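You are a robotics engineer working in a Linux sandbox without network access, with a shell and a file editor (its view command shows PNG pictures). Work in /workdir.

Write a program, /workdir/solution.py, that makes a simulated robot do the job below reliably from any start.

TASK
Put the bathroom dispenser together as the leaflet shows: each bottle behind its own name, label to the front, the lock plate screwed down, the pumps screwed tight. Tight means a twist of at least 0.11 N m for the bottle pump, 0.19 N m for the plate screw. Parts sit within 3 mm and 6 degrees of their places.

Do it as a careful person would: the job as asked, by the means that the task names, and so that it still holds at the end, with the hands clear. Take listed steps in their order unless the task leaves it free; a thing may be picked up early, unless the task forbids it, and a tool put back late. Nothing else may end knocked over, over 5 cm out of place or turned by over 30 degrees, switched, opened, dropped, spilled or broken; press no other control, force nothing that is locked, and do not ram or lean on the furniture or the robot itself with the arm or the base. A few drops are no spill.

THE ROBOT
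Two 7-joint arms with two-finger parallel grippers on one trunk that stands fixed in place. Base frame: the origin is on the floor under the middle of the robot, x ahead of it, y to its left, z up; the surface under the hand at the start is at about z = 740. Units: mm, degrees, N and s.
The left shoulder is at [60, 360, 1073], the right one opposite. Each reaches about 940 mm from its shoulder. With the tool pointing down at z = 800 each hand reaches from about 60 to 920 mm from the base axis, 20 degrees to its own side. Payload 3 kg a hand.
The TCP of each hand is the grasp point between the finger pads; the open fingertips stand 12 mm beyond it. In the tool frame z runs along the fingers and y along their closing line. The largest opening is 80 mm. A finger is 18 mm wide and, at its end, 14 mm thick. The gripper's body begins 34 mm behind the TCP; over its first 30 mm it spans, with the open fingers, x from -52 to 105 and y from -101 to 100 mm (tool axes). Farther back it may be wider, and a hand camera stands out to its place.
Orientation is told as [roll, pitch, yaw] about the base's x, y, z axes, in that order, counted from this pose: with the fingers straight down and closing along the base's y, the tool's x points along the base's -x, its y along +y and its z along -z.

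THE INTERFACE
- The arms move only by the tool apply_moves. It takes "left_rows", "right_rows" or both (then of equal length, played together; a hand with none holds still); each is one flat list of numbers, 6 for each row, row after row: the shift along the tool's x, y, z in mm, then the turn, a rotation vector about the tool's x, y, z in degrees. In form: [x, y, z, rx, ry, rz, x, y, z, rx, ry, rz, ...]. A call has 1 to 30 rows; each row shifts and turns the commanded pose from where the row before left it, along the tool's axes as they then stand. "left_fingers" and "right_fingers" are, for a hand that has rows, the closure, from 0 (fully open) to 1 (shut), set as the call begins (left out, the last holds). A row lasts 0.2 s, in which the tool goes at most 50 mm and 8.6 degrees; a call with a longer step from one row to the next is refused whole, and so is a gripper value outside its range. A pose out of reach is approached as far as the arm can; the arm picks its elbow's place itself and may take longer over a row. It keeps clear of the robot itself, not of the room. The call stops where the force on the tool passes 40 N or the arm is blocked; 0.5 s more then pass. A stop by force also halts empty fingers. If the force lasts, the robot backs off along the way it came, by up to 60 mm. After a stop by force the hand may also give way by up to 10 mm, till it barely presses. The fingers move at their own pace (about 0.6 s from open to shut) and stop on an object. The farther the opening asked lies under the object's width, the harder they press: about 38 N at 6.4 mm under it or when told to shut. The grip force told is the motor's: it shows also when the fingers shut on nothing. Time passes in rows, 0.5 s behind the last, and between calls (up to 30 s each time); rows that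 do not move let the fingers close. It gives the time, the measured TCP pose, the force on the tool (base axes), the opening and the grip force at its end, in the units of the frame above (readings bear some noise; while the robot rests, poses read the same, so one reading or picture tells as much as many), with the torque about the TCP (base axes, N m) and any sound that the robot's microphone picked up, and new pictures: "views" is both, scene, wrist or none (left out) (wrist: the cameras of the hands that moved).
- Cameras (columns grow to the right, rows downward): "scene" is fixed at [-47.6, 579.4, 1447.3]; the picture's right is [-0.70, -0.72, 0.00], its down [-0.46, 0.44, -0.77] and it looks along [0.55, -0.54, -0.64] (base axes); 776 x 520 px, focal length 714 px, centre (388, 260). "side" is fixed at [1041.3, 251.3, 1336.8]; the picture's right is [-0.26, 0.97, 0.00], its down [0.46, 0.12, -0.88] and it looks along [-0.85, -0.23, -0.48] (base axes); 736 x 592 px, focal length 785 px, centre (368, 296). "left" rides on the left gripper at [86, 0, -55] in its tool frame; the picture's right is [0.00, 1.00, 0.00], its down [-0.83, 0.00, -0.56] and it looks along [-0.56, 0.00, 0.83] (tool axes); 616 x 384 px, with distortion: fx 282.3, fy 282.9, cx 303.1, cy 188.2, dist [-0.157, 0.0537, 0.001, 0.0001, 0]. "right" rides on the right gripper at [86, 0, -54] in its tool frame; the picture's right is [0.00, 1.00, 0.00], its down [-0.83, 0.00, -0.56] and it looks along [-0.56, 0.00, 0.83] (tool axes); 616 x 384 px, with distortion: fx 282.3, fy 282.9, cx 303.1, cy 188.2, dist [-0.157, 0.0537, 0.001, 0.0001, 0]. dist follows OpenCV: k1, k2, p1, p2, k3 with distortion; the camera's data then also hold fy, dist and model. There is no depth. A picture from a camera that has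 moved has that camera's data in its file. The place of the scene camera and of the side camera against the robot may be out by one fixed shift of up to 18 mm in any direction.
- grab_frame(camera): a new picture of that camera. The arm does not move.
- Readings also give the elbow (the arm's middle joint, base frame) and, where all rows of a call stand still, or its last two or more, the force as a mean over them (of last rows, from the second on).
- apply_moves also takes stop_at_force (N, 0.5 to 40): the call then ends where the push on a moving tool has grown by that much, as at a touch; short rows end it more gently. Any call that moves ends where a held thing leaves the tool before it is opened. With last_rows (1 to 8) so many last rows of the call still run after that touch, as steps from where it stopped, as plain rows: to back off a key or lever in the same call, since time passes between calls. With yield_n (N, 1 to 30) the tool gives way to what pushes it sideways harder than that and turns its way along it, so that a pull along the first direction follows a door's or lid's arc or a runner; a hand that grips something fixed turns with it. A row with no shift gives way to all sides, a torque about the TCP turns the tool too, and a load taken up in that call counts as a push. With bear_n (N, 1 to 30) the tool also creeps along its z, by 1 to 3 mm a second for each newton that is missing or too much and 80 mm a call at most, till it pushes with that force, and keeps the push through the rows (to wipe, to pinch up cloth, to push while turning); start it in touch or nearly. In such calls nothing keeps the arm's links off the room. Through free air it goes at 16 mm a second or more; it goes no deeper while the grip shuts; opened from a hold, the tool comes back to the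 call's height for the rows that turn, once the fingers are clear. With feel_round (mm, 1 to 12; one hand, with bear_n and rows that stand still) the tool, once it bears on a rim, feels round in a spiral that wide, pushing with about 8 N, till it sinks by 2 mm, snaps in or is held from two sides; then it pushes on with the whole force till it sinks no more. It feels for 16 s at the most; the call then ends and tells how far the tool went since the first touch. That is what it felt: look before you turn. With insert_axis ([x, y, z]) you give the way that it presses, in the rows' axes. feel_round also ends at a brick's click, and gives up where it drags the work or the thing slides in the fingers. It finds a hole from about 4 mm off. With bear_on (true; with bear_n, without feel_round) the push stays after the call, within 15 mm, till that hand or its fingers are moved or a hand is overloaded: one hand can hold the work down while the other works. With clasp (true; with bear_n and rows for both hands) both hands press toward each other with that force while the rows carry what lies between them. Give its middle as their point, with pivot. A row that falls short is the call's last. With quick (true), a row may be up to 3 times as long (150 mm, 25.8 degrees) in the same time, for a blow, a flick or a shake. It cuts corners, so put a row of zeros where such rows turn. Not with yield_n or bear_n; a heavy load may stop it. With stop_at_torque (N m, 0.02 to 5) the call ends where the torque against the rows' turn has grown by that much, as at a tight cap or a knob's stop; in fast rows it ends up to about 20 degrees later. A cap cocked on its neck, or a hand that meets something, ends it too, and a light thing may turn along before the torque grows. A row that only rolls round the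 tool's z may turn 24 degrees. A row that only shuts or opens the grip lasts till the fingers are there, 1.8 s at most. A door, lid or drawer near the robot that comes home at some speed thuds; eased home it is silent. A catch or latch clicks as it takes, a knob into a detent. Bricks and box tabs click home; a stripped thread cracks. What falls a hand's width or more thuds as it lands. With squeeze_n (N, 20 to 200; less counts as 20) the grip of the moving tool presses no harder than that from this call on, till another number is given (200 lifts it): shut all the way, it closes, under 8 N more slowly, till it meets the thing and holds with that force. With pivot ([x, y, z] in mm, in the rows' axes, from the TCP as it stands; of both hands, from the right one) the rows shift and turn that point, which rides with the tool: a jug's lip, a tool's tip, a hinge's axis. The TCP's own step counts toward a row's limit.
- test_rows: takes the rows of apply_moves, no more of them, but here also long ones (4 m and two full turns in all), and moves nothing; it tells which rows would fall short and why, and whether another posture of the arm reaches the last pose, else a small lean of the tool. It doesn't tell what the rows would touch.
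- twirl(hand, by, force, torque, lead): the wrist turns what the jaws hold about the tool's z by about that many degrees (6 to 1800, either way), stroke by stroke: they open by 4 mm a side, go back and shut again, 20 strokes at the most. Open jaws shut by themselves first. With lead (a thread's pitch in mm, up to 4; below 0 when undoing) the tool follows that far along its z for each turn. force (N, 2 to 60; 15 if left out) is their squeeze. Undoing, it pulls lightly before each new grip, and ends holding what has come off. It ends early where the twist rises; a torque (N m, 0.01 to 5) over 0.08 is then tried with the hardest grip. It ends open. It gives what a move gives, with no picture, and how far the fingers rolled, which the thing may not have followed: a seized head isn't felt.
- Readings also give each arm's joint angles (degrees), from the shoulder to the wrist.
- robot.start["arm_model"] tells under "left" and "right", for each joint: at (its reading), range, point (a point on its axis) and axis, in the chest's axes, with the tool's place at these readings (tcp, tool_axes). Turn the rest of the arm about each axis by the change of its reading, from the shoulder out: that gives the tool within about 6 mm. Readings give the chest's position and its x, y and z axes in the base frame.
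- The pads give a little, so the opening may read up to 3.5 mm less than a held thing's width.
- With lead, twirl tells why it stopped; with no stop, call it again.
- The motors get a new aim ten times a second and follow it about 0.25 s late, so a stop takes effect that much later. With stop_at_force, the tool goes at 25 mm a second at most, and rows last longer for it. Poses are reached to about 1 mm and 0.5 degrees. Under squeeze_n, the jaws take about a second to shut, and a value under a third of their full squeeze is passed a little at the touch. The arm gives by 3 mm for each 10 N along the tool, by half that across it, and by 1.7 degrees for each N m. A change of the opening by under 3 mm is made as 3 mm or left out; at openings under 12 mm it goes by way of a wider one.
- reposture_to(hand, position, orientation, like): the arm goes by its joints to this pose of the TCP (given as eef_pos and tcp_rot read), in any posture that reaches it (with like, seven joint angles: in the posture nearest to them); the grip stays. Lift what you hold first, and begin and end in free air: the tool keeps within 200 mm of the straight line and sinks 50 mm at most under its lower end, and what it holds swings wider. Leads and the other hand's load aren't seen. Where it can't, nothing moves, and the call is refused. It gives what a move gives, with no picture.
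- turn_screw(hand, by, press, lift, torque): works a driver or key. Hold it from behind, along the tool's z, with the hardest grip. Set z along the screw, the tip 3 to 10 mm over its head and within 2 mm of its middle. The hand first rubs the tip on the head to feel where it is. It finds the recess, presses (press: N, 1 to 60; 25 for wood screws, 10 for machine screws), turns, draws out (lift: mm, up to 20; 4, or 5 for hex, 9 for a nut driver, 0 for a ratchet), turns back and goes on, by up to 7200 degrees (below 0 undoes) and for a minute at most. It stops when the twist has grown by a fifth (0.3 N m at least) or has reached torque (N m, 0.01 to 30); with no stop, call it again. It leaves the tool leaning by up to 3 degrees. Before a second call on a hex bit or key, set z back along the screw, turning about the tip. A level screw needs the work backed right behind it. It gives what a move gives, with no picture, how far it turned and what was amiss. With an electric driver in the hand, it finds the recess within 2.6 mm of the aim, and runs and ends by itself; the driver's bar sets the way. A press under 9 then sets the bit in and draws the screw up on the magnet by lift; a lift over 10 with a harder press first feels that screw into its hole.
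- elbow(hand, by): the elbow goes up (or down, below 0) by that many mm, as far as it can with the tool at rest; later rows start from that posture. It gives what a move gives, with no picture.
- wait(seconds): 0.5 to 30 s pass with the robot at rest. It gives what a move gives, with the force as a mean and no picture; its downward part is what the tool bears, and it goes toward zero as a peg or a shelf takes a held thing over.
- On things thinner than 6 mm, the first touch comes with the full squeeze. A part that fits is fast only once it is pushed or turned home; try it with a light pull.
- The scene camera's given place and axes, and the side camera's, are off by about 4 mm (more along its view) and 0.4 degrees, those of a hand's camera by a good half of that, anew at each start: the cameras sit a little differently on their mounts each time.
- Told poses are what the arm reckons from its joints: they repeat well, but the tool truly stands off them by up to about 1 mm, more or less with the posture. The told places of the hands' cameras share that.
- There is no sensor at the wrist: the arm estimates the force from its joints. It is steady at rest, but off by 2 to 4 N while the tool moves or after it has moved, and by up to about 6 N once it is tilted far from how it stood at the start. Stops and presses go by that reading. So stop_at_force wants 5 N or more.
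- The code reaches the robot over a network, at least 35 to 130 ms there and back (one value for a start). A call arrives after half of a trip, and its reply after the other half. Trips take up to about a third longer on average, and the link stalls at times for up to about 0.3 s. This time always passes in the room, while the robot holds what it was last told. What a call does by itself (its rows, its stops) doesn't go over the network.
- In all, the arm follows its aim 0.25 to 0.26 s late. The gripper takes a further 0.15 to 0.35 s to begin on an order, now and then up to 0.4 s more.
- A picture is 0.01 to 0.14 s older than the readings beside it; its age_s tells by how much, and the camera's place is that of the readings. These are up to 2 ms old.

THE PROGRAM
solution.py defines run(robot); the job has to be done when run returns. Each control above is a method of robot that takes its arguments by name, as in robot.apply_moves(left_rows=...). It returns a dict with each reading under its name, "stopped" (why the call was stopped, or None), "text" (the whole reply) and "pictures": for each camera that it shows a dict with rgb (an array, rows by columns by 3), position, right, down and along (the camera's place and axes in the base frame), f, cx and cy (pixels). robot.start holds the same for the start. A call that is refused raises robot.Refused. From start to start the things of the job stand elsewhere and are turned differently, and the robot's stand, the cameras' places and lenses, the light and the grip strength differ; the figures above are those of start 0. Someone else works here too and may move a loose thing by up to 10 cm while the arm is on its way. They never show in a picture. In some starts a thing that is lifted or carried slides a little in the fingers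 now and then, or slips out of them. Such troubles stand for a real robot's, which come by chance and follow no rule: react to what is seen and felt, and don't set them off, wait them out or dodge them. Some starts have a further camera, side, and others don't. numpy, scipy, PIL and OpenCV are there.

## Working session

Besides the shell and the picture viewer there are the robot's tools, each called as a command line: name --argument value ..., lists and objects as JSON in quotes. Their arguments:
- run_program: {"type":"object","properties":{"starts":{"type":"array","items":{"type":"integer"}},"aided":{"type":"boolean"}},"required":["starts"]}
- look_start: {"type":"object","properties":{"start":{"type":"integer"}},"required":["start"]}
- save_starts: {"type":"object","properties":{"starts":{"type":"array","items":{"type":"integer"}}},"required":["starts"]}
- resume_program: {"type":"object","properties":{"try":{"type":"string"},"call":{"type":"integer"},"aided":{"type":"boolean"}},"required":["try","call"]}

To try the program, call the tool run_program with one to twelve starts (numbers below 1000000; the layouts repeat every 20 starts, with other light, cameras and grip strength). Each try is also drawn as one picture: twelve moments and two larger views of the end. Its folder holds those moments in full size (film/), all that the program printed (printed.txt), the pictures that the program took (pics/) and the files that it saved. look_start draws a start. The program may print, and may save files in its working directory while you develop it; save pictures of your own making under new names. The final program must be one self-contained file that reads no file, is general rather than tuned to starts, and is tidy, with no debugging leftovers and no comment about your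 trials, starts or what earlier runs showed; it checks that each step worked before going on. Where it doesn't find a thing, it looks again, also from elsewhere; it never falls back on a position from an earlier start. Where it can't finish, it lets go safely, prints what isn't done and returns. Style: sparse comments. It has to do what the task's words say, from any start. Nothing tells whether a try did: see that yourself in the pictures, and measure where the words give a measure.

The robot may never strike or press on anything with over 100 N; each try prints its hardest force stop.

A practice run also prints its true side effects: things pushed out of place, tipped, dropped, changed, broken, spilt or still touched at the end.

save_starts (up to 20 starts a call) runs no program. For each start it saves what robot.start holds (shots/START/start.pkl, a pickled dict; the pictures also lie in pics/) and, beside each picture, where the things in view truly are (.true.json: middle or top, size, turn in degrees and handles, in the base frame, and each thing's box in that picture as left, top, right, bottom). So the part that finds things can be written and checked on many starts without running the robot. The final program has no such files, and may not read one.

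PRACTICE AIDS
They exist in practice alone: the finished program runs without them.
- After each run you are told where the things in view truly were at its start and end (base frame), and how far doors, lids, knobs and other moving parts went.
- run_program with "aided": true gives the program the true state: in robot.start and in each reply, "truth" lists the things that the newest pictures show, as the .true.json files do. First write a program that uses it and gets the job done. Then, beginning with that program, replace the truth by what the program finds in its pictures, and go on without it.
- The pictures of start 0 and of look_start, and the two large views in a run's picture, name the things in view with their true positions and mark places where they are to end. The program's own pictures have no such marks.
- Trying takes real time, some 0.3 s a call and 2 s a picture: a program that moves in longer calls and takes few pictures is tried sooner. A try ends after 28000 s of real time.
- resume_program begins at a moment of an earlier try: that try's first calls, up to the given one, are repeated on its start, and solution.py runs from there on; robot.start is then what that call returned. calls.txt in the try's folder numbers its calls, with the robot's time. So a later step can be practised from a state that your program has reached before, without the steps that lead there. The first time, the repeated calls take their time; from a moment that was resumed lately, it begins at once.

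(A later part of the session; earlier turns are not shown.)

```bash
cd /workdir; sed -n 1,300p dev/src/e_hands.py
```

```text
# ---------------------------------------------------------------- hands in the scene

PARKED, APART = 540.0, 270.0
ACROSS = PARKED - APART
SHUT = 0.8


@lru_cache(None)
def leaning(lean, half):
    return spin(Y * (90 + lean)) @ spin(Z * half)


def fingertips_at(point, R):
    """The tool's pose that has the lowest edge of the fingers at a point."""
    ends = FINGER_ENDS @ R.T
    return point - ends[ends[:, 2] < ends[:, 2].min() + 1].mean(0), R


class Scene:
    """The things on the board, as last seen."""

    def __init__(self):
        self.floor = TABLE_HEIGHT + BOARD_THICKNESS
        self.board = Thing(BOARD, upright((470, 0, self.floor)), "board", False)
        self.things = []
        self.fixtures = self.add(FIXTURES, "stands", self.board)
        self.leaflet = self.add(LEAFLET, "leaflet", self.board)

    def add(self, model, name, carrier=None):
        self.things.append(Thing(model, upright((0, 0, 0)), name, False, carrier))
        return self.things[-1]

    def resting(self, *but):
        return [thing for thing in self.things if thing.found and not thing.held and thing not in but]

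    @property
    def ceiling(self):
        tops = [thing.corners[:, 2].max() for thing in self.resting(self.leaflet)]
        return max([self.floor + POCKET_FLOOR + BOTTLE_HEIGHT, *tops]) + 22

    def on_board(self, points, margin=0.0):
        return np.all(np.abs(carry(inverse(self.board.pose), points)[:, :2]) < BOARD_HALF + margin, axis=1)

    def over_ground(self, points):
        """How far the lowest point is above the board, or above the table beside it."""
        return (points[:, 2] - self.floor + BOARD_THICKNESS * ~self.on_board(points, 8)).min()

    def obstacles(self, *but):
        return Obstacles(self.resting(*but))

    def way_down(self, model, tool, obstacles):
        """The least gap round a hand on its way down to a pose."""
        gap = Obstacles.FAR * (self.over_ground(carry(tool, model.corners)) > 0)
        for height in (4, 15, 35, 70):
            if gap > 2:
                gap = min(gap, obstacles.clearance(model, drawn(tool, height)))
        return gap

    def across(self, thing, side):
        """The grasps at one station of a fallen thing."""
        roll = thing.roll
        if thing.model in BOTTLES.values():
            roll -= wrap(roll, 90)
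        rolled = spin(Z * roll)
        for lean, half in itertools.product(side.leans, (0, 180)):
            R = rolled @ leaning(lean, half)
            p = Z * side.station - R[:, 2] * side.back
            p += thing.R[2] * max(0, 0.6 - self.over_ground(carry(compose(thing.pose, (p, R)), FINGER_ENDS)))
            yield Grasp((p, R), side.opening, side.width, abs(lean) / 40, True)

    def grasps(self, thing):
        if thing.tipped:
            return [grasp for side in thing.model.sides for grasp in self.across(thing, side)]
        return thing.model.grasps

    def snatches(self, thing):
        """Grasps that start beside or askew of a hemmed-in thing, which the fingers then drag into line."""
        obstacles, cloud, grasps = self.obstacles(thing), carry(thing.pose, thing.model.cloud), []
        aside, ends = unit(np.cross(Z, thing.R[:, 2])), thing.model.corners[:, 2]
        for station, skew, offset in itertools.product(np.arange(ends.min(), ends.max() + 2, 6), range(-40, 41, 10), range(-30, 31, 10)):
            pivot, ghosts = thing.at(0, 0, station), []
            for share in (0.5, 1):
                S = spin(Z * skew * share)
                ghosts.append(Thing(thing.model, (pivot + share * offset * aside + S @ (thing.p - pivot), S @ thing.R)))
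            if all(obstacles.clearance(thing.model, raised(ghost.pose, 5)) > 0 for ghost in ghosts) or not (skew or offset):
                for grasp in self.across(ghosts[1], Side(station, 0, 0, (0, 20, -20, 40, -40), 4)):
                    tool = compose(ghosts[1].pose, grasp.pose)
                    local = carry(inverse(tool), cloud)
                    opening = 10 * int(np.abs(local[np.abs(local[:, 0]) < 14, 1]).max(initial=0) / 5 + 2)
                    cost = grasp.cost + abs(skew) / 40 + abs(offset) / 40 + (station > ends.max() - 20) + (station < ends.min() + 5)
                    if opening <= 80:
                        grasps.append(grasp._replace(opening=opening, cost=cost, start=compose(inverse(thing.pose), tool)))
        return grasps

    def pinches(self, screw):
        """Ways to pick a lying screw up anyhow. The fingers turn it into line as they shut."""
        point = at_height(screw.middle, screw.corners[:, 2].min() + 0.8)
        grasps = []
        for skew, half, lean in itertools.product((0, 25, -25, 50, -50), (0, 180), (0, 30, -30, 50, -50)):
            pose = compose(inverse(screw.pose), fingertips_at(point, pointing(heading(screw.R[:, 2]) + half + skew, lean)))
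            grasps.append(Grasp(pose, 20 + abs(skew) // 4, 0, abs(skew) / 25 + abs(lean) / 30, True, pose))
        return grasps

    def centred(self, thing, grasp, obstacles):
        """A snatch, begun a little to one side where the hand has more room."""
        (p, R), model, itself = grip_on(thing, grasp), gripper(grasp.opening), Obstacles([thing])
        nudges = sorted(itertools.product((-4, -2, 0, 2, 4), repeat=3), key=norm)
        tool = max(((p + (x, y, 0), spin(Z * 1.2 * yaw) @ R) for x, y, yaw in nudges),
                   key=lambda tool: min(10, self.way_down(model, tool, obstacles), 3 * itself.clearance(model, tool)))
        return grasp._replace(start=compose(inverse(thing.pose), tool))

    def refit(self, thing, views, reaches=NEAR):
        """Fits a thing in the ways that it can have moved where it is, with no more play than it needs."""
        if thing.model is SCREW and not thing.carrier:
            return fit_area(thing, views, self.resting(thing))
        tries, frame = [(thing.pose, FLAT if thing.fallen else thing.model.standing)], LEVEL
        if thing.held:
            plays = thing.model.in_hand if views[0].lens is thing.carrier.lens else [IN_OTHER_HAND]
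            tries = [(thing.pose, play) for play in plays] + [(raised(thing.pose, -slide), plays[-1]) for slide in (6, 12)]
            frame = thing.carrier.pose[1] @ spin(Y * heading(thing.local[1][::-2, 2]))
        best = -np.inf, None
        for start, play in tries:
            if best[0] < SURE_MATCH:
                thing.pose = start
                match = fit(thing, views, self.resting(), play, frame, reaches)
                best = (match, thing.pose) if match > best[0] + 0.1 else best
        thing.pose = best[1]
        for thing.pose in thing.doubles if 0.35 < best[0] < 0.92 else ():
            match = fit(thing, views, self.resting(), FLAT, LEVEL, reaches)
            best = (match, thing.pose) if match > best[0] + 0.06 else best
        thing.match, thing.pose = best
        return thing.match

    def shows(self, thing, views):
        """Whether the views show a thing about where it should be. If so, its pose is refined."""
        if thing.held and not thing.model.in_hand:
            return True
        before = thing.pose
        near = self.refit(thing, views), thing.pose
        if thing.match < SURE_MATCH:
            thing.pose = before
            if self.refit(thing, views, WIDE) < near[0] + 0.1 * (near[0] > GOOD_MATCH):
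                thing.match, thing.pose = near
        if thing.match <= GOOD_MATCH:
            thing.pose = before
        return thing.match > GOOD_MATCH


class Obstacles:
    FAR = 30.0

    def __init__(self, things):
        self.cloud = np.vstack([np.zeros((0, 3))] + [carry(thing.pose, thing.model.cloud) for thing in things])

    def distance(self, point):
        return np.linalg.norm(self.cloud - point, axis=1).min(initial=np.inf)

    def clearance(self, model, pose):
        """The gap round a model at a pose."""
        local, gap = carry(inverse(pose), self.cloud), self.FAR
        local = local[np.all((local > model.corners.min(0) - gap) & (local < model.corners.max(0) + gap), axis=1)]
        for solid in model.solids:
            near = np.all((local > solid.corners.min(0) - gap) & (local < solid.corners.max(0) + gap), axis=1)
            gap = solid.distance(local[near]).min(initial=gap)
            if gap < 0:
                break
        return gap


def grip_on(thing, grasp):
    """The tool's pose as the fingers begin to shut."""
    return compose(thing.pose, grasp.start or grasp.pose)


class Hand(Arm):
    """An arm with its camera and its load, which keeps clear of the scene."""

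    def __init__(self, link, name, scene):
        super().__init__(link, name)
        self.scene, self.other = scene, None
        self.lens = Lens(link.now["pictures"][name], self.pose)
        self.load, self.grasp, self.misses = None, None, []

    @property
    def body(self):
        return Thing(gripper(round(self.width)), self.pose)

    def parts(self, tool):
        """The hand and its load with the tool at a pose."""
        load = [Thing(self.load.model, compose(tool, self.load.local))] if self.load else []
        return [Thing(gripper(round(self.width)), tool), *load]

    def height(self, tool):
        """How far hand and load are above the board."""
        return min(part.corners[:, 2].min() for part in self.parts(tool)) - self.scene.floor

    def above(self, pose, extra=0.0):
        """The pose, raised till hand and load are over everything on the board."""
        return raised(pose, max(0, self.scene.ceiling + extra - self.scene.floor - self.height(pose)))

    def from_other(self, pose):
        """How far the wrist is from the other arm's shoulder."""
        return norm((backed(pose, WRIST_BACK)[0] - self.other.shoulder)[:2])

    def leeway(self, goals):
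        """The least room, up to what is enough, that the joints and the other arm leave on the way through these poses."""
        way = self.way(goals, 40, 20)
        return min(6, self.room(way).min(), min(map(self.from_other, way)) / 5 - 50)

    def reach(self, pose, opening=None):
        if not self.load and self.wound > 95:
            self.park()
        self.travel(pose, opening)
        self.raise_elbow()

    def travel(self, pose, opening):
        """Up, across and down to a pose. The hand turns where the arm has room for it, and rises near the leaflet."""
        if -self.side * pose[0][1] > ACROSS:
            self.other.park(pose[0][1])
        leaflet, start, goal = Obstacles([self.scene.leaflet] * self.scene.leaflet.found), self.above(self.aim), self.above(pose)
        bend = max([], [(start[0], goal[1])], [(goal[0], start[1])], key=lambda bend: self.leeway([start, *bend, goal]))
        for extra in range(0, 161, 20):
            goals = [self.above(end, extra) for end in (start, *bend, goal)]
            parts = [part for tool in self.way(goals, 40, 20) for part in self.parts(tool)]
            if all(part.corners[:, 2].min() > self.scene.ceiling - 8 and leaflet.clearance(part.model, part.pose) > 8
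                   for part in parts):
                break
        goals = goals[norm(goals[0][0] - self.aim[0]) < 2:] + [pose] * (norm(goals[-1][0] - pose[0]) > 0.1)
        if opening is not None and abs(opening - self.width) > 3:
            self.go(*goals[:1])
            self.go(*goals[1:] or goals, opening=opening)
        else:
            self.go(*goals)
        self.feel_load()

    def is_clear(self, start, goal, obstacles):
        """Whether hand and load pass from one pose to the other with room to spare."""
        way = self.way([start, goal], 20, 12)[::-1]
        if not all(self.height(tool) > 10 and self.from_other(tool) > 235
                   and all(obstacles.clearance(part.model, part.pose) > 11 for part in self.parts(tool)) for tool in way):
            return False
        _, room, knuckles = self.postures(way)
        return room.min() > 3 and min(map(obstacles.distance, knuckles)) > WRIST_RADIUS

    def low_ways(self, pose):
        """Ways to a pose that begin low down and rise on the way; first those from which the load would fall least."""
        scene, ends = self.scene, (self.aim, pose)
        heights, top = [self.height(end) for end in ends], scene.ceiling - scene.floor
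        corners = np.vstack([ring(pose[0], radius, 12) for radius in (70, 120, 180)])
        corners = [self.aim[0], pose[0], *corners[scene.on_board(corners, -50)]]
        ways = []
        for low, corner, turned in itertools.product((14, 30, 48, 66, 95, 125), corners, (0, 1)):
            for high in {max(top, heights[1]), max(low, heights[1], top * (heights[1] > 100))}:
                stops = (self.aim[0], 0, max(low, heights[0])), (corner, turned, low), (corner, 1, high), (pose[0], 1, high)
                way = [(at_height(p, ends[end][0][2] + level - heights[end]), ends[end][1]) for p, end, level in stops]
                levels = [heights[0], *(level for _, _, level in stops), heights[1]]
                lengths = [norm(b[0] - a[0]) for a, b in itertools.pairwise([self.aim, *way, pose])]
                ways.append((np.convolve(levels, (1, 1), "valid") @ lengths + 60 * sum(lengths), way))
        return [way for _, way in sorted(ways, key=lambda entry: entry[0])]

    def bring(self, pose):
        """Like `reach`, but round things rather than over them."""
        if -self.side * pose[0][1] > ACROSS:
            self.other.park(pose[0][1])
        obstacles, known = self.scene.obstacles(), {}

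        def clear(start, goal):
            key = np.round(np.vstack([*start, *goal]), 2).tobytes()
            if key not in known:
                known[key] = self.is_clear(start, goal, obstacles)
            return known[key]

        for way in self.low_ways(pose) if self.height(self.aim) < 130 else ():
            if clear(way[0], way[0]) and all(clear(*leg) for leg in itertools.pairwise(way)):
                self.go(*way, pose, step=22.0)
                return self.feel_load()
        self.reach(pose)

    def parking(self, y=0.0):
        """A pose that leaves room for the other hand, where it is and at this y. A load stays over the board."""
        if not self.load:
            out = max(ACROSS, self.side * y, self.side * self.other.aim[0][1]) + APART
            return vec(400, self.side * out, 1090), pointing(0)
        spot = np.maximum(self.scene.board.at(-30, self.side * 250, 0), (420, -np.inf, 0))
        turns = [spin(Z * yaw) @ self.aim[1] for yaw in sorted(range(-180, 180, 30), key=abs)]
        poses = [self.above((spot, R)) for R in turns if self.side * R[1, 2] < 0.2]
        return poses[np.argmax(self.room(poses) > 8)]

    def park(self, y=0.0):
        pose = self.parking(y)
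        if norm(pose[0] - self.aim[0]) > 15:
            self.travel(pose, None if self.load else 80)
        if not self.load and self.wound > 60:
            with suppress(Trouble):
                self.unwind(*pose)

    def ease(self, poses, grasps, obstacles):
        """What it costs to come down to each pose, open for its grasp; infinite where that can't be done."""
```

```bash
cd /workdir; sed -n 300,590p dev/src/e_hands.py
```

```text
        """What it costs to come down to each pose, open for its grasp; infinite where that can't be done."""
        costs, fair = np.full(len(poses), np.inf), {}
        for i, ((p, R), grasp) in enumerate(zip(poses, grasps)):
            across, wrist = -self.side * p[1], p - WRIST_BACK * R[:, 2]
            from_own = min(norm((point - self.shoulder)[:2]) for point in (p, wrist))
            missed = sum(norm(p - miss[0]) < 20 and norm(R - miss[1]) < 0.6 for miss in self.misses)
            if (across < ACROSS + 110 * (not self.other.load) and self.from_other((p, R)) > 235
                    and from_own > 265 and R[2, 2] < 0.3 and R[2, 0] > -0.9 and missed < 2):
                gap = self.scene.way_down(gripper(grasp.opening), (p, R), obstacles)
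                if gap > 2:
                    fair[i] = (ramp(across, 0, ACROSS) + 1.5 * (across > ACROSS) + 3 * ramp(-from_own, -310, -265)
                               + 4 * ramp(-gap, -10, -2) + 2 * missed)
        if fair:
            ends, top = [poses[i] for i in fair], self.scene.ceiling + 110
            joints, rooms, knuckles = self.postures(ends + [(at_height(p, max(p[2] + 30, top)), R) for p, R in ends])
            for i, q, room, knuckle in zip(fair, joints, rooms.reshape(2, -1).min(0), knuckles):
                gap = obstacles.distance(knuckle) - WRIST_RADIUS
                if room > 3 and gap > 0:
                    costs[i] = fair[i] + 1.5 * ramp(-room, -18, -3) + 4 * ramp(-gap, -25, 0) + 1.5 * ramp(-q[5], -25, -5)
        return costs

    # looking

    def in_the_way(self, tool):
        moving = {self.other.body: self.other.pose}
        if self.other.load:
            moving[self.other.load] = self.other.load.pose
        if self.load:
            moving[self.load] = compose(tool, self.load.local)
        return moving

    def view(self):
        self.play([STILL], views="wrist")
        return View(self.link.now["pictures"][self.name], self.lens, self.pose, self.width, self.in_the_way(self.pose))

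    def view_from(self, pose):
        """A view from a pose, or from as near to it as the arm reaches."""
        inward = unit(at_height(self.shoulder, pose[0][2]) - pose[0])
        poses = [(pose[0] + inward * distance, pose[1]) for distance in range(0, 241, 20)]
        self.reach(poses[np.argmax(self.room(poses) > 8)])
        return self.view()

    def viewpoint(self, at, distance, yaw, pitch=0.0, aside=0.0):
        R = pointing(yaw, pitch)
        ray = R @ spin(Y * -25) @ spin(X * aside) @ Z
        p = at - ray * distance - R @ self.lens.mount[0]
        return p + ray * (self.above((p, R))[0][2] - p[2]) / ray[2], R

    def look_at(self, points, subject=None, unlike=(), facing=None, distances=(200, 290), pitches=(0, 18, -14)):
        """A view of the points, from the nearest place that shows most of them from a new side."""
        centre, others = points.mean(0), self.scene.resting()
        leans = [(0, 0), (0, 30), (0, -30)] if self.load else [(pitch, 0) for pitch in pitches]
        poses = [self.viewpoint(centre, distance, yaw, *lean)
                 for distance in distances for yaw in range(0, 360, 30) for lean in leans]
        leaflet = Obstacles([self.scene.leaflet] * self.scene.leaflet.found)
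        here, wrist = self.aim[0], self.read("joint angles")[6]
        options = []
        for pose, room in zip(poses, self.room(poses)):
            if room > 8 and self.side * pose[0][1] > -ACROSS and norm((pose[0] - self.other.aim[0])[:2]) > 240:
                sight = Sight(self.lens, pose, self.width, self.in_the_way(pose))
                side = unit(sight.eye[0] - centre)
                cost = norm(pose[0] - here) / 3000 + abs(self.wrist_angle(*pose) - wrist) / 2000
                cost += norm(sight.eye[0] - centre) / 1000 + ramp(-room, -28, -8) / 4
                cost += max([ramp(side @ unit(view.eye[0] - centre), 0.7, 1) / 2 for view in unlike], default=0)
                behind = points + (points - sight.eye[0]) * (points[:, 2:] - self.scene.floor) / (sight.eye[0] - points)[:, 2:]
                cost += 0.3 * np.mean(~self.scene.on_board(behind))
                cost += 0 if facing is None else ramp(-side @ facing, -0.55, -0.2)
                options.append((cost, sight))
        best, chosen = np.inf, None
        for cost, sight in sorted(options, key=lambda option: option[0]):
            if cost < best and all(leaflet.clearance(part.model, part.pose) > 20 for part in self.parts(sight.hand.pose)):
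                cost += 1 - sight.sees(points, others, subject).mean()
                if cost < best:
                    best, chosen = cost, sight.hand.pose
        if chosen is None and max(distances) < 400:
            return self.look_at(points, subject, unlike, facing, (200, 300, 400))
        if chosen is None:
            raise Trouble(f"the {self.name} hand can't look there")
        self.reach(chosen)
        return self.view()

    def check(self, thing, view=None):
        """Refines a thing's pose from where the hand is. A doubt that another look has cleared is not raised twice."""
        view, (p, R), match = view or self.view(), thing.pose, thing.match
        in_view = view.sees(thing.marks, self.scene.resting(), thing).mean() > 0.3
        if in_view and not (self.scene.shows(thing, [view]) and (thing.held or norm(thing.p - p) < 25)):
            thing.match, thing.pose = match, (p, R)
            if thing.doubted is None or norm(thing.doubted - thing.local[0]) > 3:
                thing.doubted = thing.local[0]
                thing.phantoms += [thing.middle] * (thing.carrier is None)
                raise Trouble(f"the {thing.name} is not where it was")
        if not thing.held and thing.match < min(SURE_MATCH, match - 0.2) and norm(thing.p - p) < 5:
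            thing.match, thing.pose = match, (p, R)
        if R[:, 2] @ thing.R[:, 2] < 0:
            raise Trouble(f"the {thing.name} lies the other way round")

    # handling

    @property
    def load_slid(self):
        return abs(self.width - self.grasp.width) > 3 or self.width < SHUT

    def feel_load(self):
        if self.load and self.load_slid:
            raise Trouble(f"the {self.load.name} slipped in the fingers")

    def span(self, local):
        """How wide the load is between the pads, at this pose in the tool's frame."""
        x, y, z = carry(local, self.load.model.cloud).T
        between = y[(np.abs(x) < 9.5) & (z > -8) & (z < FINGERTIP)]
        return np.ptp(between) if len(between) else 0.0

    def find_load(self):
        """Finds the load again where it has slid in the fingers. If they now hold another part of it, the grasp is rough."""
        thing, views, slid = self.load, [self.view()], self.load_slid
        if not slid and self.scene.shows(thing, views):
            return
        (p, R), down, step = thing.local, self.pose[1].T @ -Z, min(6, np.ptp(thing.model.corners[:, 2]) / 8)
        slides = [n * step for n in range(-1, 11) if abs(self.span((p + n * step * down, R)) - self.width - 1) < 4]
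        likeliest = np.median(slides) if slid and slides else 0
        best = GOOD_MATCH, (p + likeliest * down, R)
        for x, slide, tilt in itertools.product((0, -1, 1), slides[:5] or [0], (0, -8, 8, -16, 16, -26, 26)):
            thing.local = spin(Y * tilt) @ (p + slide * down) + step * x * X, spin(Y * tilt) @ R
            match = fit(thing, views, self.scene.resting(), SLID, self.pose[1])
            match -= 0.03 * norm([x, (slide - likeliest) / step, tilt / 10])
            best = (match, thing.local) if match > best[0] else best
        thing.local, thing.doubted = best[1], None
        rough = self.grasp.rough or slid and thing.model is not DRIVER
        self.grasp = self.grasp._replace(pose=inverse(thing.local), width=self.width, rough=rough)

    def is_caught(self):
        """Whether a light pull shows that the load hangs in a thread."""
        thing, start = self.load, self.aim
        if (thing.model not in (SCREW, PUMP) or thing.p[2] < self.scene.floor + POST_HEIGHT
                or self.scene.obstacles().clearance(thing.model, thing.pose) > 5):
            return False
        self.play([STILL] * 3)
        before = self.read("wrist_force")[2]
        self.play(self.rows([raised(start, 6)], 3.0) + [STILL] * 3)
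        caught = self.read("wrist_force")[2] < np.clip(before, -1, 2) - 5
        if caught:
            self.play(self.rows([start], 3.0))
        return caught

    def unthread(self):
        """Turns the load back till it is free. Returns whether it is."""
        for _ in range(4):
            if not self.is_caught():
                return True
            p, R = self.load.pose
            self.play(self.rows([self.holding_at((p, spin(Z * 35) @ R))], 10.0))
        return False

    def rise(self, extra):
        """Goes up till it is this far over everything. Returns whether it got there."""
        for _ in range(12):
            top = self.above(self.aim, extra)
            if top[0][2] < self.aim[0][2] + 5:
                return True
            if self.strained:
                self.hoist(min(30, top[0][2] - self.aim[0][2]))
            elif self.play(self.rows([top], 15.0)) and not self.strained:
                break
        return False

    def retreat(self):
        """Leaves whatever it was at, into free air, in the usual posture."""
        self.play([STILL] * 3)
        if self.load and (self.grip(0) < SHUT or not self.unthread()):
            self.load.found = False
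            self.leave(None)
        if not self.load:
            self.grip(min(80, self.width + 18))
            meeting = self.other.load and norm(self.other.pose[0] - self.pose[0]) < 220
            self.play(self.rows([backed(self.aim, 100 if meeting else 20)], 8.0))
        with suppress(Trouble):
            if self.rise(30) and (self.strained or self.wound > 60) and self.rise(60):
                self.unwind(*self.above(self.aim, 100) if self.load else self.parking())
        self.strained = False
        if not self.load:
            self.grip(80)

    def close_on(self, thing, grasp):
        off = self.pose[1].T @ (grip_on(thing, grasp)[0] - self.pose[0])
        width = self.grip(0, thing.model.squeeze)
        if not (3 < width < grasp.opening - 5 if grasp.start else grasp.width - 4.5 < width < grasp.width + 2):
            self.grip(grasp.opening)
            thing.found = thing.held or thing.model is not SCREW
            raise Trouble(f"the {thing.name} was not gripped well")
        p, R = inverse(grasp.pose)
        thing.carrier, thing.local = self, (p + off * (1, 0, 1), R)
        self.load, self.grasp = thing, grasp._replace(width=width)

    def pick(self, thing, grasp):
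        def over():
            return drawn(grip_on(thing, grasp), drop)

        drop = thing.corners[:, 2].max() + 24 - grip_on(thing, grasp)[0][2]
        self.misses.append(grip_on(thing, grasp))
        self.reach(self.above(over()), grasp.opening)
        self.check(thing)
        self.go(over())
        self.check(thing)
        self.settle(over())
        if self.sink(grip_on(thing, grasp)) and self.pose[0][2] > grip_on(thing, grasp)[0][2] + 1.5:
            raise Trouble(f"the fingers met something on their way to the {thing.name}")
        self.close_on(thing, grasp)
        self.misses.pop()
        if not self.unthread():
            raise Trouble(f"the {thing.name} hangs in its thread")
        self.shift(Z * 14, step=7.0)
        self.feel_load()

    def push(self, thing, start, way):
        """Pushes a thing along with the shut fingers."""
        over = drawn(start, thing.corners[:, 2].max() + 25 - start[0][2])
        self.misses.append(start)
        self.other.park()
        self.reach(self.above(over), 0)
        self.check(thing)
        self.go(over)
        self.settle(over)
        if self.sink(raised(start, 6)) or self.sink(start, 6, 1.5) and self.pose[0][2] > start[0][2] + 3:
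            raise Trouble(f"the fingers met something on their way to the {thing.name}")
        level = max(start[0][2], self.pose[0][2] + 0.4)
        self.sink((at_height(start[0] + way + 4 * unit(way), level), start[1]), 15)
        thing.pose = thing.p + at_height(self.pose[0] - start[0], 0) - 4 * unit(way), thing.R
        self.go((self.aim[0] - 3 * unit(way), start[1]), drawn(self.aim, 20), step=8.0)
        self.go(self.above(self.aim))

    def holding_at(self, pose):
        """The tool's pose that puts the load at this pose."""
        return compose(pose, inverse(self.load.local))

    def easiest(self, seats):
        """The seat that the load is most easily put on."""
        poses = [raised(self.holding_at(seat.pose), 4 * self.grasp.rough) for seat in seats]
        costs = self.ease(poses, [self.grasp] * len(poses), self.scene.obstacles())
        if not np.isfinite(costs.min()):
            raise Trouble(f"the {self.name} hand can't put the {self.load.name} in its place")
        return seats[np.argmin(costs + [norm(rotvec_of(R.T @ self.aim[1])) / 1000 for _, R in poses])]

    def hover(self, seat, height):
        """Brings the load over a seat, looking at the load and at what it is to go on."""
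        self.other.park()
        self.bring(raised(self.holding_at(seat.pose), height + 10))
        for _ in range(2):
            view = self.view()
            self.check(self.load, view)
            if seat.carrier in self.scene.things and not self.scene.shows(seat.carrier, [view]):
                self.check(seat.carrier.carrier or seat.carrier, view)
            self.settle(raised(self.holding_at(seat.pose), height), self.load.local[0])

    def lower(self, pose, force=8.0):
        """Lowers the load till it rests. Returns how far it stays above the pose."""
        tool = self.holding_at(pose)
        if self.aim[0][2] < tool[0][2] + 16 or not self.sink(raised(tool, 4), force):
            self.sink(raised(tool, -9), force, 1.5)
        self.feel_load()
        return self.load.p[2] - pose[0][2]

    def lower_in(self, pose, slack=2.0, depth=5.0):
        """Lowers the load into its place, feeling round for the opening where it stands on a rim."""
        gap, before = self.lower(pose), np.inf
        while slack < gap < before - 2:
            self.play([STILL] * 2, bear_n=6, feel_round=4, insert_axis=(self.aim[1].T @ -Z).tolist())
            before, gap = gap, self.lower((at_height(self.load.p, pose[0][2]), self.load.R))
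        if not -depth < gap <= slack:
            raise Trouble(f"the {self.load.name} does not come to rest in its place")

    def leave(self, onto):
        self.load.pass_to(onto)
        self.load = None

    def withdraw(self, opening):
        self.grip(opening)
        self.go(backed(self.aim, 20), step=8.0)
        self.go(self.above(self.aim))

    def put_in(self, seat, height, slack=2.0):
        self.hover(seat, height)
        self.lower_in(seat.pose, slack)
        self.leave(seat.carrier)
        self.withdraw(self.grasp.opening)
```

```bash
cd /workdir; cat dev/src/a_head.py dev/src/b_arm.py
```

```text
"""Assembles the bathroom dispenser with two arms, guided by the hand cameras.

Lengths are in mm, angles in degrees. A pose is a pair (position, rotation matrix).
"""
import itertools
from collections import Counter, namedtuple
from contextlib import suppress
from functools import cached_property, lru_cache, partial

import cv2
import numpy as np
from scipy.spatial import ConvexHull
from scipy.spatial.transform import Rotation

X, Y, Z = np.eye(3)
DOWN = np.diag([-1.0, 1.0, -1.0])
STILL = [0.0] * 6


class Trouble(Exception):
    """A step did not go as planned."""


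def vec(*values):
    return np.array(values, float)


def norm(v):
    return float(np.linalg.norm(v))


def unit(v):
    return v / np.linalg.norm(v, axis=-1, keepdims=True)


def wrap(angle, period=360.0):
    return (angle + period / 2) % period - period / 2


def spin(rotvec):
    return Rotation.from_rotvec(rotvec, degrees=True).as_matrix()


def rotvec_of(R):
    return Rotation.from_matrix(R).as_rotvec(degrees=True)


def heading(v):
    return float(np.degrees(np.arctan2(v[1], v[0])))


def at_height(p, z):
    return vec(p[0], p[1], z)


def swing_between(a, b):
    """Rotation vector of the least turn that takes direction a to b."""
    axis = np.cross(a, b)
    return axis / max(norm(axis), 1e-9) * np.degrees(np.arctan2(norm(axis), a @ b))


def pointing(yaw, pitch=0.0):
    """Tool pointing down at this yaw, then tipped about its own closing line."""
    return spin(Z * yaw) @ spin(Y * pitch) @ DOWN


def swing_twist(R):
    swing = swing_between(-Z, R[:, 2])
    return swing, heading((spin(-swing) @ R @ DOWN)[:, 0])


def upright(p, yaw=0.0):
    return vec(*p), spin(Z * yaw)


def compose(a, b):
    return a[0] + a[1] @ b[0], a[1] @ b[1]


def inverse(a):
    return -a[1].T @ a[0], a[1].T


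def carry(pose, points):
    return pose[0] + np.asarray(points) @ pose[1].T


def raised(pose, height):
    return pose[0] + Z * height, pose[1]


def drawn(tool, distance):
    """A tool's pose, moved up as steeply as it can without moving along its closing line."""
    p, R = tool
    return p + unit(Z - R[2, 1] * R[:, 1]) * distance, R


def backed(pose, distance):
    return pose[0] - pose[1][:, 2] * distance, pose[1]


def lattice(xs, ys, zs):
    return np.array(list(itertools.product(*map(np.atleast_1d, (xs, ys, zs)))), float)


def ring(centre, radius, n=24):
    angle = np.arange(n) * 2 * np.pi / n
    return vec(*centre) + radius * np.column_stack([np.cos(angle), np.sin(angle), np.zeros(n)])


# ---------------------------------------------------------------- motion

WRIST_BACK, WRIST_RADIUS = 207.0, 60.0


class Chain:
    """Kinematics of one arm, for many poses at once."""
    STRETCHED = 30.0

    def __init__(self, model, chest):
        self.at = np.radians(model["at"])
        self.low, self.high = np.radians(model["range"]).T
        self.point = np.array(model["point"]) + chest
        self.axis = unit(np.array(model["axis"]))
        self.tcp = np.array(model["tcp"]) + chest
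        self.tool = Rotation.from_matrix(np.array(model["tool_axes"]).T).as_matrix()

    def forward(self, q):
        R, t = np.tile(np.eye(3), (len(q), 1, 1)), np.zeros((len(q), 3))
        points, axes = [], []
        for j in range(7):
            points.append(R @ self.point[j] + t)
            axes.append(R @ self.axis[j])
            R = R @ Rotation.from_rotvec((q[:, j] - self.at[j])[:, None] * self.axis[j]).as_matrix()
            t = points[-1] - R @ self.point[j]
        return R @ self.tcp + t, R @ self.tool, np.stack(points, 1), np.stack(axes, 1)

    def solve(self, p, R, seed, steps=30):
        """Joint angles near the seed, their least distance from a limit (-1 if none), the wrist's knuckles."""
        q = np.radians(seed)
        for _ in range(steps):
            tip, tool, points, axes = self.forward(q)
            error = np.hstack([(p - tip) / 300, Rotation.from_matrix(R @ tool.transpose(0, 2, 1)).as_rotvec()])
            J = np.concatenate([np.cross(axes, tip[:, None] - points) / 300, axes], 2)
            step = (J @ np.linalg.solve(J.transpose(0, 2, 1) @ J + 1e-3 * np.eye(6), error[..., None]))[..., 0]
            step *= np.minimum(1, 0.5 / (np.abs(step).max(1, keepdims=True) + 1e-9))
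            q = np.clip(q + step, self.low, self.high)
        room = np.degrees(np.minimum(q - self.low, self.high - q).min(1))
        room = np.minimum(room, np.degrees(q[:, 3]) - self.STRETCHED)
        return np.degrees(q), np.where(np.linalg.norm(error, axis=1) < 0.004, room, -1), points[:, 5]


class Arm:
    WRIST_MID = -45.0

    def __init__(self, link, name):
        self.link, self.name = link, name
        self.side = 1 if name == "left" else -1
        self.chain = Chain(link.now["arm_model"][name], vec(*link.now["chest position"]))
        self.shoulder = self.chain.point[0]
        self.aim = self.pose
        self.aim_known, self.strained = True, False

    def read(self, key):
        return self.link.now[f"{self.name}_{key}"]

    @property
    def pose(self):
        R = Rotation.from_euler("xyz", self.read("tcp_rot"), degrees=True).as_matrix() @ DOWN
        return vec(*self.read("eef_pos")), R

    @property
    def width(self):
        return self.read("width")

    def bearing(self, p, R):
        return heading(p - WRIST_BACK * R[:, 2] - self.shoulder)

    def wrist_angle(self, p, R, near=WRIST_MID):
        """Rough angle of the last joint at this pose, with the elbow up."""
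        return near + wrap(self.side * (swing_twist(R)[1] - self.bearing(p, R)) - near)

    def yaw_for(self, p, wrist):
        return heading(p - self.shoulder) + self.side * wrist

    def seed(self, p, R):
        return [-self.side * self.bearing(p, R), 5, 0, 115, 0, 60, self.wrist_angle(p, R)]

    def postures(self, poses):
        p, R = (np.array(v) for v in zip(*poses))
        return self.chain.solve(p, R, np.array([self.seed(*pose) for pose in poses]))

    def room(self, poses):
        """How far the joints stay from their limits at each pose; -1 if out of reach."""
        return self.postures(poses)[1]

    def path(self, start, goal, wrist, step, turn):
        """Poses along a straight line, turning the way that the wrist has room for."""
        (p0, R0), (p1, R1) = start, goal
        (s0, t0), (s1, t1) = swing_twist(R0), swing_twist(R1)
        twist = wrap(t1 - t0)
        if abs(twist) > 25:
            change = self.wrist_angle(p1, R1) - self.wrist_angle(p0, R0, wrist)
            change = self.side * change + wrap(self.bearing(p1, R1) - self.bearing(p0, R0))
            twist = change + wrap(twist - change)
        n = max(1, int(np.ceil(max(norm(p1 - p0) / step, norm([twist, *(s1 - s0)]) / turn))))
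        while True:
            poses = [(p0 + f * (p1 - p0), spin(s0 + f * (s1 - s0)) @ pointing(t0 + f * twist)) for f in np.arange(n + 1) / n]
            if max(norm(rotvec_of(a[1].T @ b[1])) for a, b in zip(poses, poses[1:])) <= turn + 0.01:
                return poses, wrist + self.side * twist
            n += 1

    def way(self, goals, step, turn):
        """The paths from one pose to the next, joined. Each corner occurs twice."""
        way, wrist = [], self.wrist_angle(*goals[0], self.read("joint angles")[6])
        for start, goal in zip(goals, goals[1:]):
            poses, wrist = self.path(start, goal, wrist, step, turn)
            way += poses
        return way

    def rows(self, goals, step=45.0, turn=8.4):
        way = self.way([self.aim, *goals], step, turn)
        return [np.round([*(a[1].T @ (b[0] - a[0])), *rotvec_of(a[1].T @ b[1])], 5) for a, b in zip(way, way[1:])]

    def play(self, rows, opening=None, **options):
        """Runs rows and keeps track of the commanded pose. Returns why they were stopped, or None."""
        if opening is not None:
            options[f"{self.name}_fingers"] = float(np.clip(1 - opening / 80, 0, 1))
        pivot = vec(*options.get("pivot", (0, 0, 0)))
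        if "pivot" in options:
            options["pivot"] = pivot.tolist()
        for i in range(0, len(rows), 30):
            batch = rows[i:i + 30]
            reply = self.link.call("apply_moves", **{f"{self.name}_rows": [float(v) for r in batch for v in r]}, **options)
            p, R = self.aim
            for row in batch:
                turned = R @ spin(row[3:])
                p, R = p + R @ (vec(*row[:3]) + pivot) - turned @ pivot, turned
            self.aim = p, R
            short = "out of reach" in reply["text"]
            self.strained |= short
            if reply["stopped"] or short or "bear_n" in options:
                self.aim, self.aim_known = self.pose, False
            if reply["stopped"] or short:
                return reply["stopped"] or "out of reach"
        return None

    def go(self, *goals, step=45.0, turn=8.4, rest=0, **options):
        """Moves through free air."""
        why = self.play(self.rows(goals, step, turn) + [STILL] * rest, **options)
        if why:
            raise Trouble(f"the {self.name} arm was stopped: {why}")
        (p, R), (true_p, true_R) = self.aim, self.pose
        share = 0.3 if self.aim_known else 1.0
        self.aim = p + share * (true_p - p), R @ spin(share * rotvec_of(R.T @ true_R))
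        self.aim_known = True

    def shift(self, by, **options):
        self.go((self.aim[0] + by, self.aim[1]), **options)

    def settle(self, pose, local=(0, 0, 0), tolerance=0.45):
        """Repeats the move to a pose till this point of the tool is where it should be."""
        for _ in range(4):
            self.go(pose, step=10.0)
            error = carry(pose, local) - carry(self.pose, local)
            if norm(error[:2]) < tolerance and abs(error[2]) < 2 * tolerance:
                break

    def sink(self, pose, force=10.0, step=5.0):
        """Moves gently to a pose. Returns whether it touched something on the way."""
        *rows, last = self.rows([pose], step, 2.0)
        return bool(self.play(rows + [last / 2] * 2, stop_at_force=force))

    def grip(self, opening, squeeze=None):
        self.play([STILL], opening, **({"squeeze_n": squeeze} if squeeze else {}))
        return self.width

    def roll(self, angle, step=23.0, **options):
        n = int(np.ceil(abs(angle) / step))
        return self.play([[0, 0, 0, 0, 0, angle / n]] * n, **options)

    def press(self, force, rows=3):
        """Bears on what is under the tool. Returns the height at which it rests."""
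        self.play([STILL] * rows, bear_n=force)
        return self.pose[0][2]

    def nudge(self, pivot=Z, **options):
        """Turns a little, clockwise about the line to the pivot. Returns the torque that is then read."""
        self.play([[0, 0, 0, *3.5 * unit(pivot)], STILL, STILL], pivot=pivot, **options)
        return self.read("torque")[2]

    def idle_torque(self, pivot=Z):
        """What a nudge reads when nothing resists."""
        return np.mean([self.nudge(pivot) for _ in range(4)])

    @property
    def wound(self):
        """How far the upper arm or the forearm has rolled away from the usual posture."""
        return np.abs(self.postures([self.aim])[0][0] - self.read("joint angles"))[[2, 4]].max()

    def hoist(self, height):
        """Lifts the hand and lets it tilt, so that the wrist comes away from its limits."""
        q, (p, R) = np.radians(self.read("joint angles")), self.pose
        tip, _, points, axes = (part[0] for part in self.chain.forward(q[None]))
        moves = np.cross(axes, tip - points)
        wrist = (np.clip(q, self.chain.low + 0.07, self.chain.high - 0.07) - q)[4:]
        turns = np.concatenate([np.linalg.pinv(moves[:4].T) @ (Z * height - wrist @ moves[4:]), wrist])
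        self.play(self.rows([(p + Z * height, spin(np.degrees(turns @ axes)) @ R)], 8.0))

    def raise_elbow(self):
        """Undoes the sag that long turns of the wrist leave in the arm."""
        elbow = self.chain.forward(np.radians(self.postures([self.aim])[0]))[2][0, 3]
        sag = elbow[2] - self.read("elbow")[2]
        if sag > 60:
            with suppress(Trouble):
                self.link.call("elbow", hand=self.name, by=float(sag))
            self.aim, self.aim_known = self.pose, False

    def unwind(self, p, R):
        """Goes to a pose in free air with the elbow up."""
        q, M = self.postures([(p, R)])[0][0], R @ DOWN
        angles = [heading(M[2, :0:-1]), heading((norm(M[:2, 0]), -M[2, 0])), heading(M[:, 0])]
        self.link.call("reposture_to", hand=self.name, position=p.tolist(), orientation=angles, like=q.tolist())
        self.aim, self.aim_known = self.pose, False


class Link:
    """The robot's controls, and the latest readings."""

    def __init__(self, robot):
        self.robot, self.now = robot, robot.start

    def call(self, control, **arguments):
        try:
            self.now = getattr(self.robot, control)(**arguments)
        except self.robot.Refused as refusal:
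            raise Trouble(f"{control} was refused: {refusal}")
        return self.now
```

```bash
cd /workdir; cat dev/src/f_finder.py; cat dev/e14.py
```

```text
# ---------------------------------------------------------------- finding things

class Finder:
    """Knows the parts of the job, and finds them with the hands' cameras."""

    def __init__(self, link):
        self.scene = scene = Scene()
        self.hands = self.right, self.left = Hand(link, "right", scene), Hand(link, "left", scene)
        self.left.other, self.right.other = self.right, self.left
        self.board = scene.board
        self.holder, self.plate = scene.add(HOLDER, "holder"), scene.add(PLATE, "lock plate")
        self.driver = scene.add(DRIVER, "screwdriver")
        self.bottles = [scene.add(model, f"{name} bottle") for name, model in BOTTLES.items()]
        self.screws = [scene.add(SCREW, "screw") for _ in POSTS]
        self.pumps = [scene.add(PUMP, "pump") for _ in POCKETS]
        self.pocket, self.labelled = {}, set()

    def survey(self):
        for hand in self.hands:
            hand.park()
        overviews = self.find_board()
        self.place_leaflet(overviews)
        for hand, zones in ((self.right, [(-220, self.pumps)]),
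                            (self.left, [(230, self.bottles), (70, [self.driver, *self.screws])])):
            overviews += self.calibrate(hand)
            self.place_leaflet(overviews)
            views = []
            for y, things in zones:
                centre = self.board.at(0, y, 0)
                views += self.scan(hand, centre)
                for thing in things:
                    thing.pose = upright(centre)
                    self.spot(thing, views, centre, (160, 190))
            for bottle in self.bottles:
                if bottle.found and not bottle.lies and self.scene.refit(bottle, views) > GOOD_MATCH:
                    self.judge_label(bottle, views)
        self.read_tags()

    def overview(self, hand, at):
        hand.other.park()
        return hand.view_from(hand.viewpoint(at, 470, 0, 22))

    def find_board(self):
        for hand, y in ((self.right, -80), (self.left, 120), (self.right, -250), (self.left, -40)):
            centre = vec(480, y, self.scene.floor)
            views = [self.overview(hand, centre)]
            if self.spot(self.board, views, centre, (220, 260)):
                self.scene.fixtures.found = True
                if all(self.spot(thing, views, self.board.p, (150, 340)) for thing in (self.holder, self.plate)):
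                    return views
        raise Trouble("the board with the holder and the plate was not found")

    def place_leaflet(self, views):
        """It stands behind the board, more or less to one side."""
        leaflet, stance = self.scene.leaflet, Stance(self.board.R, 0, (0,))
        _, leaflet.pose = search(LEAFLET, [stance], views, self.board.p, (0, 120), self.scene.resting(leaflet))[0][0]
        leaflet.found = True

    def calibrate(self, hand):
        """Corrects the camera's mount from views of the plate from opposite sides, and returns them."""
        for _ in range(3):
            views = [self.overview(hand, self.plate.p)]
            if self.scene.refit(self.plate, views) < GOOD_MATCH / 2:
                self.spot(self.plate, views, self.board.p, (150, 340))
            views += [hand.view_from(hand.viewpoint(self.plate.at(20, 0, 10), 240, yaw)) for yaw in (0, -170 * hand.side)]
            height = self.plate.p[2]
            if fit(self.plate, views, self.scene.resting(), FLAT + vec(0, 0, 5, 0, 0, 0), LEVEL,
                   (8, 6, 4, 3, 2, 2, 2), hand.lens) > GOOD_MATCH:
                rise = (self.plate.p[2] - height) * (1 if hand is self.right else 0.5)
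                self.plate.pose = at_height(self.plate.p, height), self.plate.R
                self.scene.floor += rise
                for thing in (self.board, *self.scene.things):
                    if not thing.carrier:
                        thing.pose = thing.p + Z * rise, thing.R
                for thing in (self.board, self.holder):
                    self.scene.refit(thing, views)
                return views
            hand.lens.error = np.zeros(6)
        raise Trouble(f"the {hand.name} camera did not show the plate clearly")

    def read_tags(self):
        """Gives each bottle the pocket whose name tag has its colour."""
        tags = {y: carry(self.holder.pose, NAME_TAG + (-0.5, y, 0)) for y in POCKETS}
        hand = self.looker(self.holder.p)
        views = [hand.look_at(np.vstack(list(tags.values())), self.holder, facing=-self.holder.R[:, 0])]
        share = {(bottle, y): share_of(bottle.model.solids[0].colour, tags[y], views).mean()
                 for bottle in self.bottles for y in POCKETS}
        order = max(itertools.permutations(POCKETS), key=lambda ys: sum(share[pair] for pair in zip(self.bottles, ys)))
        self.pocket = dict(zip(self.bottles, order))

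    def looker(self, point):
        """The hand that is to look at a point. The other one makes room."""
        def effort(hand):
            busy = hand.load and hand.side * (point - self.board.p)[1] < 170
            return norm(point - hand.shoulder) + 350 * bool(busy) + 0.2 * norm(point - hand.aim[0])

        hand = min(self.hands, key=effort)
        hand.other.park()
        return hand

    def scan(self, hand, centre):
        area = centre + lattice(np.linspace(-120, 120, 5), np.linspace(-100, 100, 5), 15)
        views = []
        for _ in range(3):
            views.append(hand.look_at(area, unlike=views, distances=(280, 330)))
        return views

    def seats(self, thing):
        """The places made for a thing."""
        if thing in self.pumps:
            seats = [self.board.seat(*at, STAND_HEIGHT + PUMP_STANDING) for at in STANDS]
            return seats + [bottle.seat(0, 0, BOTTLE_HEIGHT + PUMP_LOOSE) for bottle in self.bottles
                            if bottle.carrier is self.holder]
        if thing in self.screws:
            seats = [self.board.seat(*at, BLOCK_HEIGHT + SCREW_HEAD) for at in SCREW_HOLES]
            return seats + [self.plate.seat(0, y, PLATE_THICKNESS + SCREW_LOOSE) for y in POSTS if self.plate.carrier is self.holder]
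        if thing in self.bottles:
            return [self.holder.seat(0, y, POCKET_FLOOR) for y in POCKETS]
        return [self.holder.seat(0, 0, POST_HEIGHT)] if thing is self.plate else []

    def is_free(self, place, thing):
        """Whether no other thing of this kind is at the place."""
        kind = next((kind for kind in (self.bottles, self.screws, self.pumps) if thing in kind), ())
        return not any(other in kind and norm(other.p - place.p) < 9 for other in self.scene.resting(thing))

    def can_rest(self, thing, others):
        """Whether a loose thing's pose is borne by something, and not inside anything."""
        above = self.scene.over_ground(thing.corners)
        borne = above < 5 or Obstacles(others).clearance(thing.model, thing.pose) < 5
        return borne and above > -14 and not any(other.contains(thing.marks, 3) for other in others)

    def spot(self, thing, views, centre, half=(220, 140), tumbled=False):
        """Searches the views for a thing: in its seats, on the board, perhaps askew. Returns whether it shows."""
        best = GOOD_MATCH, thing.carrier, thing.local
        thing.found = False
        self.labelled.discard(thing)
        others = [other for other in self.scene.resting() if not other.rides_on(thing)]
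        look = partial(search, thing.model, views=views, centre=at_height(centre, self.scene.floor), half=half, others=others)

        def guesses():
            seats = [seat for seat in self.seats(thing) if np.all(np.abs(seat.p - centre)[:2] < half)]
            yield [(seat.carrier, seat.pose) for seat in seats if self.is_free(seat, thing)], False
            if thing in self.screws and self.plate.carrier is self.holder:
                tilt, height, _ = SCREW.stances[1]
                places = carry(self.plate.pose, lattice((-13, 0, 13), np.linspace(-128, 128, 17), PLATE_THICKNESS + height))
                yield [(None, (place - tilt @ SCREW.middle * (1, 1, 0), tilt)) for place in places], False
            for rank in zip(*look(thing.model.stances)):
                yield [(None, pose) for _, pose in rank], False
            if tumbled and thing.model not in (HOLDER, SCREW):
                ranked = sorted(itertools.chain(*look(thing.model.tumbles, fineness=30)), key=lambda entry: -entry[0])
                yield [(None, pose) for _, pose in ranked[:24]], True

        for poses, askew in guesses():
            for thing.carrier, pose in poses:
                thing.pose = pose
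                if askew:
                    match = fit(thing, views, others, ASKEW, reaches=WIDE) - 0.1
                else:
                    match = self.scene.refit(thing, views)
                match -= 0.2 * thing.suspect
                if match > best[0] and self.is_free(thing, thing) and (
                        norm(thing.p - pose[0]) < 12 if thing.carrier else self.can_rest(thing, others)):
                    best = match, thing.carrier, thing.local
            if best[0] > SURE_MATCH:
                break
        thing.match, thing.carrier, thing.local = best
        thing.found = thing.match > GOOD_MATCH
        return thing.found

    def confirm(self, thing):
        """Looks at a thing where it should be. Returns whether it is there."""
        hand, views = self.looker(thing.p), []
        for _ in range(2):
            views.append(hand.look_at(thing.marks, thing, views))
            if self.scene.shows(thing, views[-1:]) and thing.match > GOOD_MATCH + 0.2 * thing.suspect:
                return True
        return False

    def find(self, thing):
        if not (thing.held or thing.found and self.confirm(thing) or self.look_for(thing)):
            thing.found = False
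            raise Trouble(f"the {thing.name} was not found")
        if thing in self.pumps and thing.fallen and not thing.held:
            self.read_nozzle(thing)
        if thing is self.driver and not thing.held:
            thing.pose = thing.p, thing.R @ spin(Z * thing.roll)

    def look_for(self, thing):
        thing.found = False
        zones = sorted((self.board.at(0, y, 0) for y in (-220, 0, 220)), key=lambda zone: norm(zone - thing.p))
        return any(self.spot(thing, self.scan(self.looker(centre), centre), centre, tumbled=True) and self.confirm(thing)
                   for centre in [at_height(thing.middle, self.scene.floor), *zones])

    def read_nozzle(self, pump):
        """Finds where a pump's nozzle points. Returns how far that is turned from where it was thought to."""
        hand, views, before = self.looker(pump.p), [], pump.R
        for pitches in [(0, -14)] * 3 if pump.fallen else [(12, 5)] * 2:
            views.append(hand.look_at(ring(pump.at(0, 0, 25), 28), pump, views, distances=(180,), pitches=pitches))
        if not self.scene.shows(pump, views):
            raise Trouble("the pump is not where it was")
        nozzles = [Thing(NOZZLE, (pump.p, pump.R @ spin(Z * turn))) for turn in range(0, 360, 4)]
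        nozzles = [nozzle for nozzle in nozzles if self.scene.over_ground(nozzle.corners) > -2] or nozzles[:1]
        for nozzle in nozzles:
            fit(nozzle, views, self.scene.resting(pump) * pump.fallen, vec(0, 0, 0, 0, 0, 2), pump.R, (2, 2))
        pump.pose = max(nozzles, key=lambda nozzle: nozzle.match).pose
        return heading(before.T @ pump.R[:, 0])

    def faces(self, bottle, views):
        """For each side of a bottle that the views show, how much print it bears."""
        found = {}
        for yaw, view in itertools.product(SIDES, views):
            pose = compose(bottle.pose, upright((0, 0, 0), yaw))
            points = carry(pose, LABEL)
            few = points[::4, ::4].reshape(-1, 3)
            facing = unit(few.mean(0) - view.eye[0]) @ pose[1][:, 0]
            if facing > 0.3 and view.sees(few, self.scene.resting(), bottle).mean() > 0.9:
                found[yaw] = max(found.get(yaw, 0), lettering(view, points))
        return found

    def judge_label(self, bottle, views):
        """Turns a bottle's frame so that the label is on its -x side, if the views tell. Returns the unseen sides."""
        faces = self.faces(bottle, views)
        unseen = [yaw for yaw in SIDES if yaw not in faces]
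        printed = max(faces.values(), default=0) > PRINTED
        if printed or len(unseen) <= 1:
            yaw = max(faces, key=faces.get) if printed or not unseen else unseen[0]
            bottle.pose = compose(bottle.pose, upright((0, 0, 0), yaw))
            self.labelled.add(bottle)
        return unseen

    def look_at_side(self, bottle, yaw):
        pose = compose(bottle.pose, upright((0, 0, 0), yaw))
        points = carry(pose, LABEL[::6, ::6].reshape(-1, 3))
        return self.looker(bottle.p).look_at(points, bottle, facing=-pose[1][:, 0])

    def read_label(self, bottle):
        views, unseen = [], SIDES
        for yaw in sorted(SIDES, key=lambda yaw: abs(wrap(bottle.yaw + yaw - 180))):
            if bottle not in self.labelled and yaw in unseen:
                views.append(self.look_at_side(bottle, yaw))
                unseen = self.judge_label(bottle, views)
        if bottle not in self.labelled:
            bottle.pose = compose(bottle.pose, upright((0, 0, 0), unseen[0]))
            self.labelled.add(bottle)
def run(robot):
    job = make_job(robot)
    try:
        job.assemble()
    except Exception:
        log(traceback.format_exc()); _print(traceback.format_exc()[-200:])
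    left = [name for name, _ in job.pending()]
    if left: print("Not done:", left[0], len(left)); job.give_up()
```

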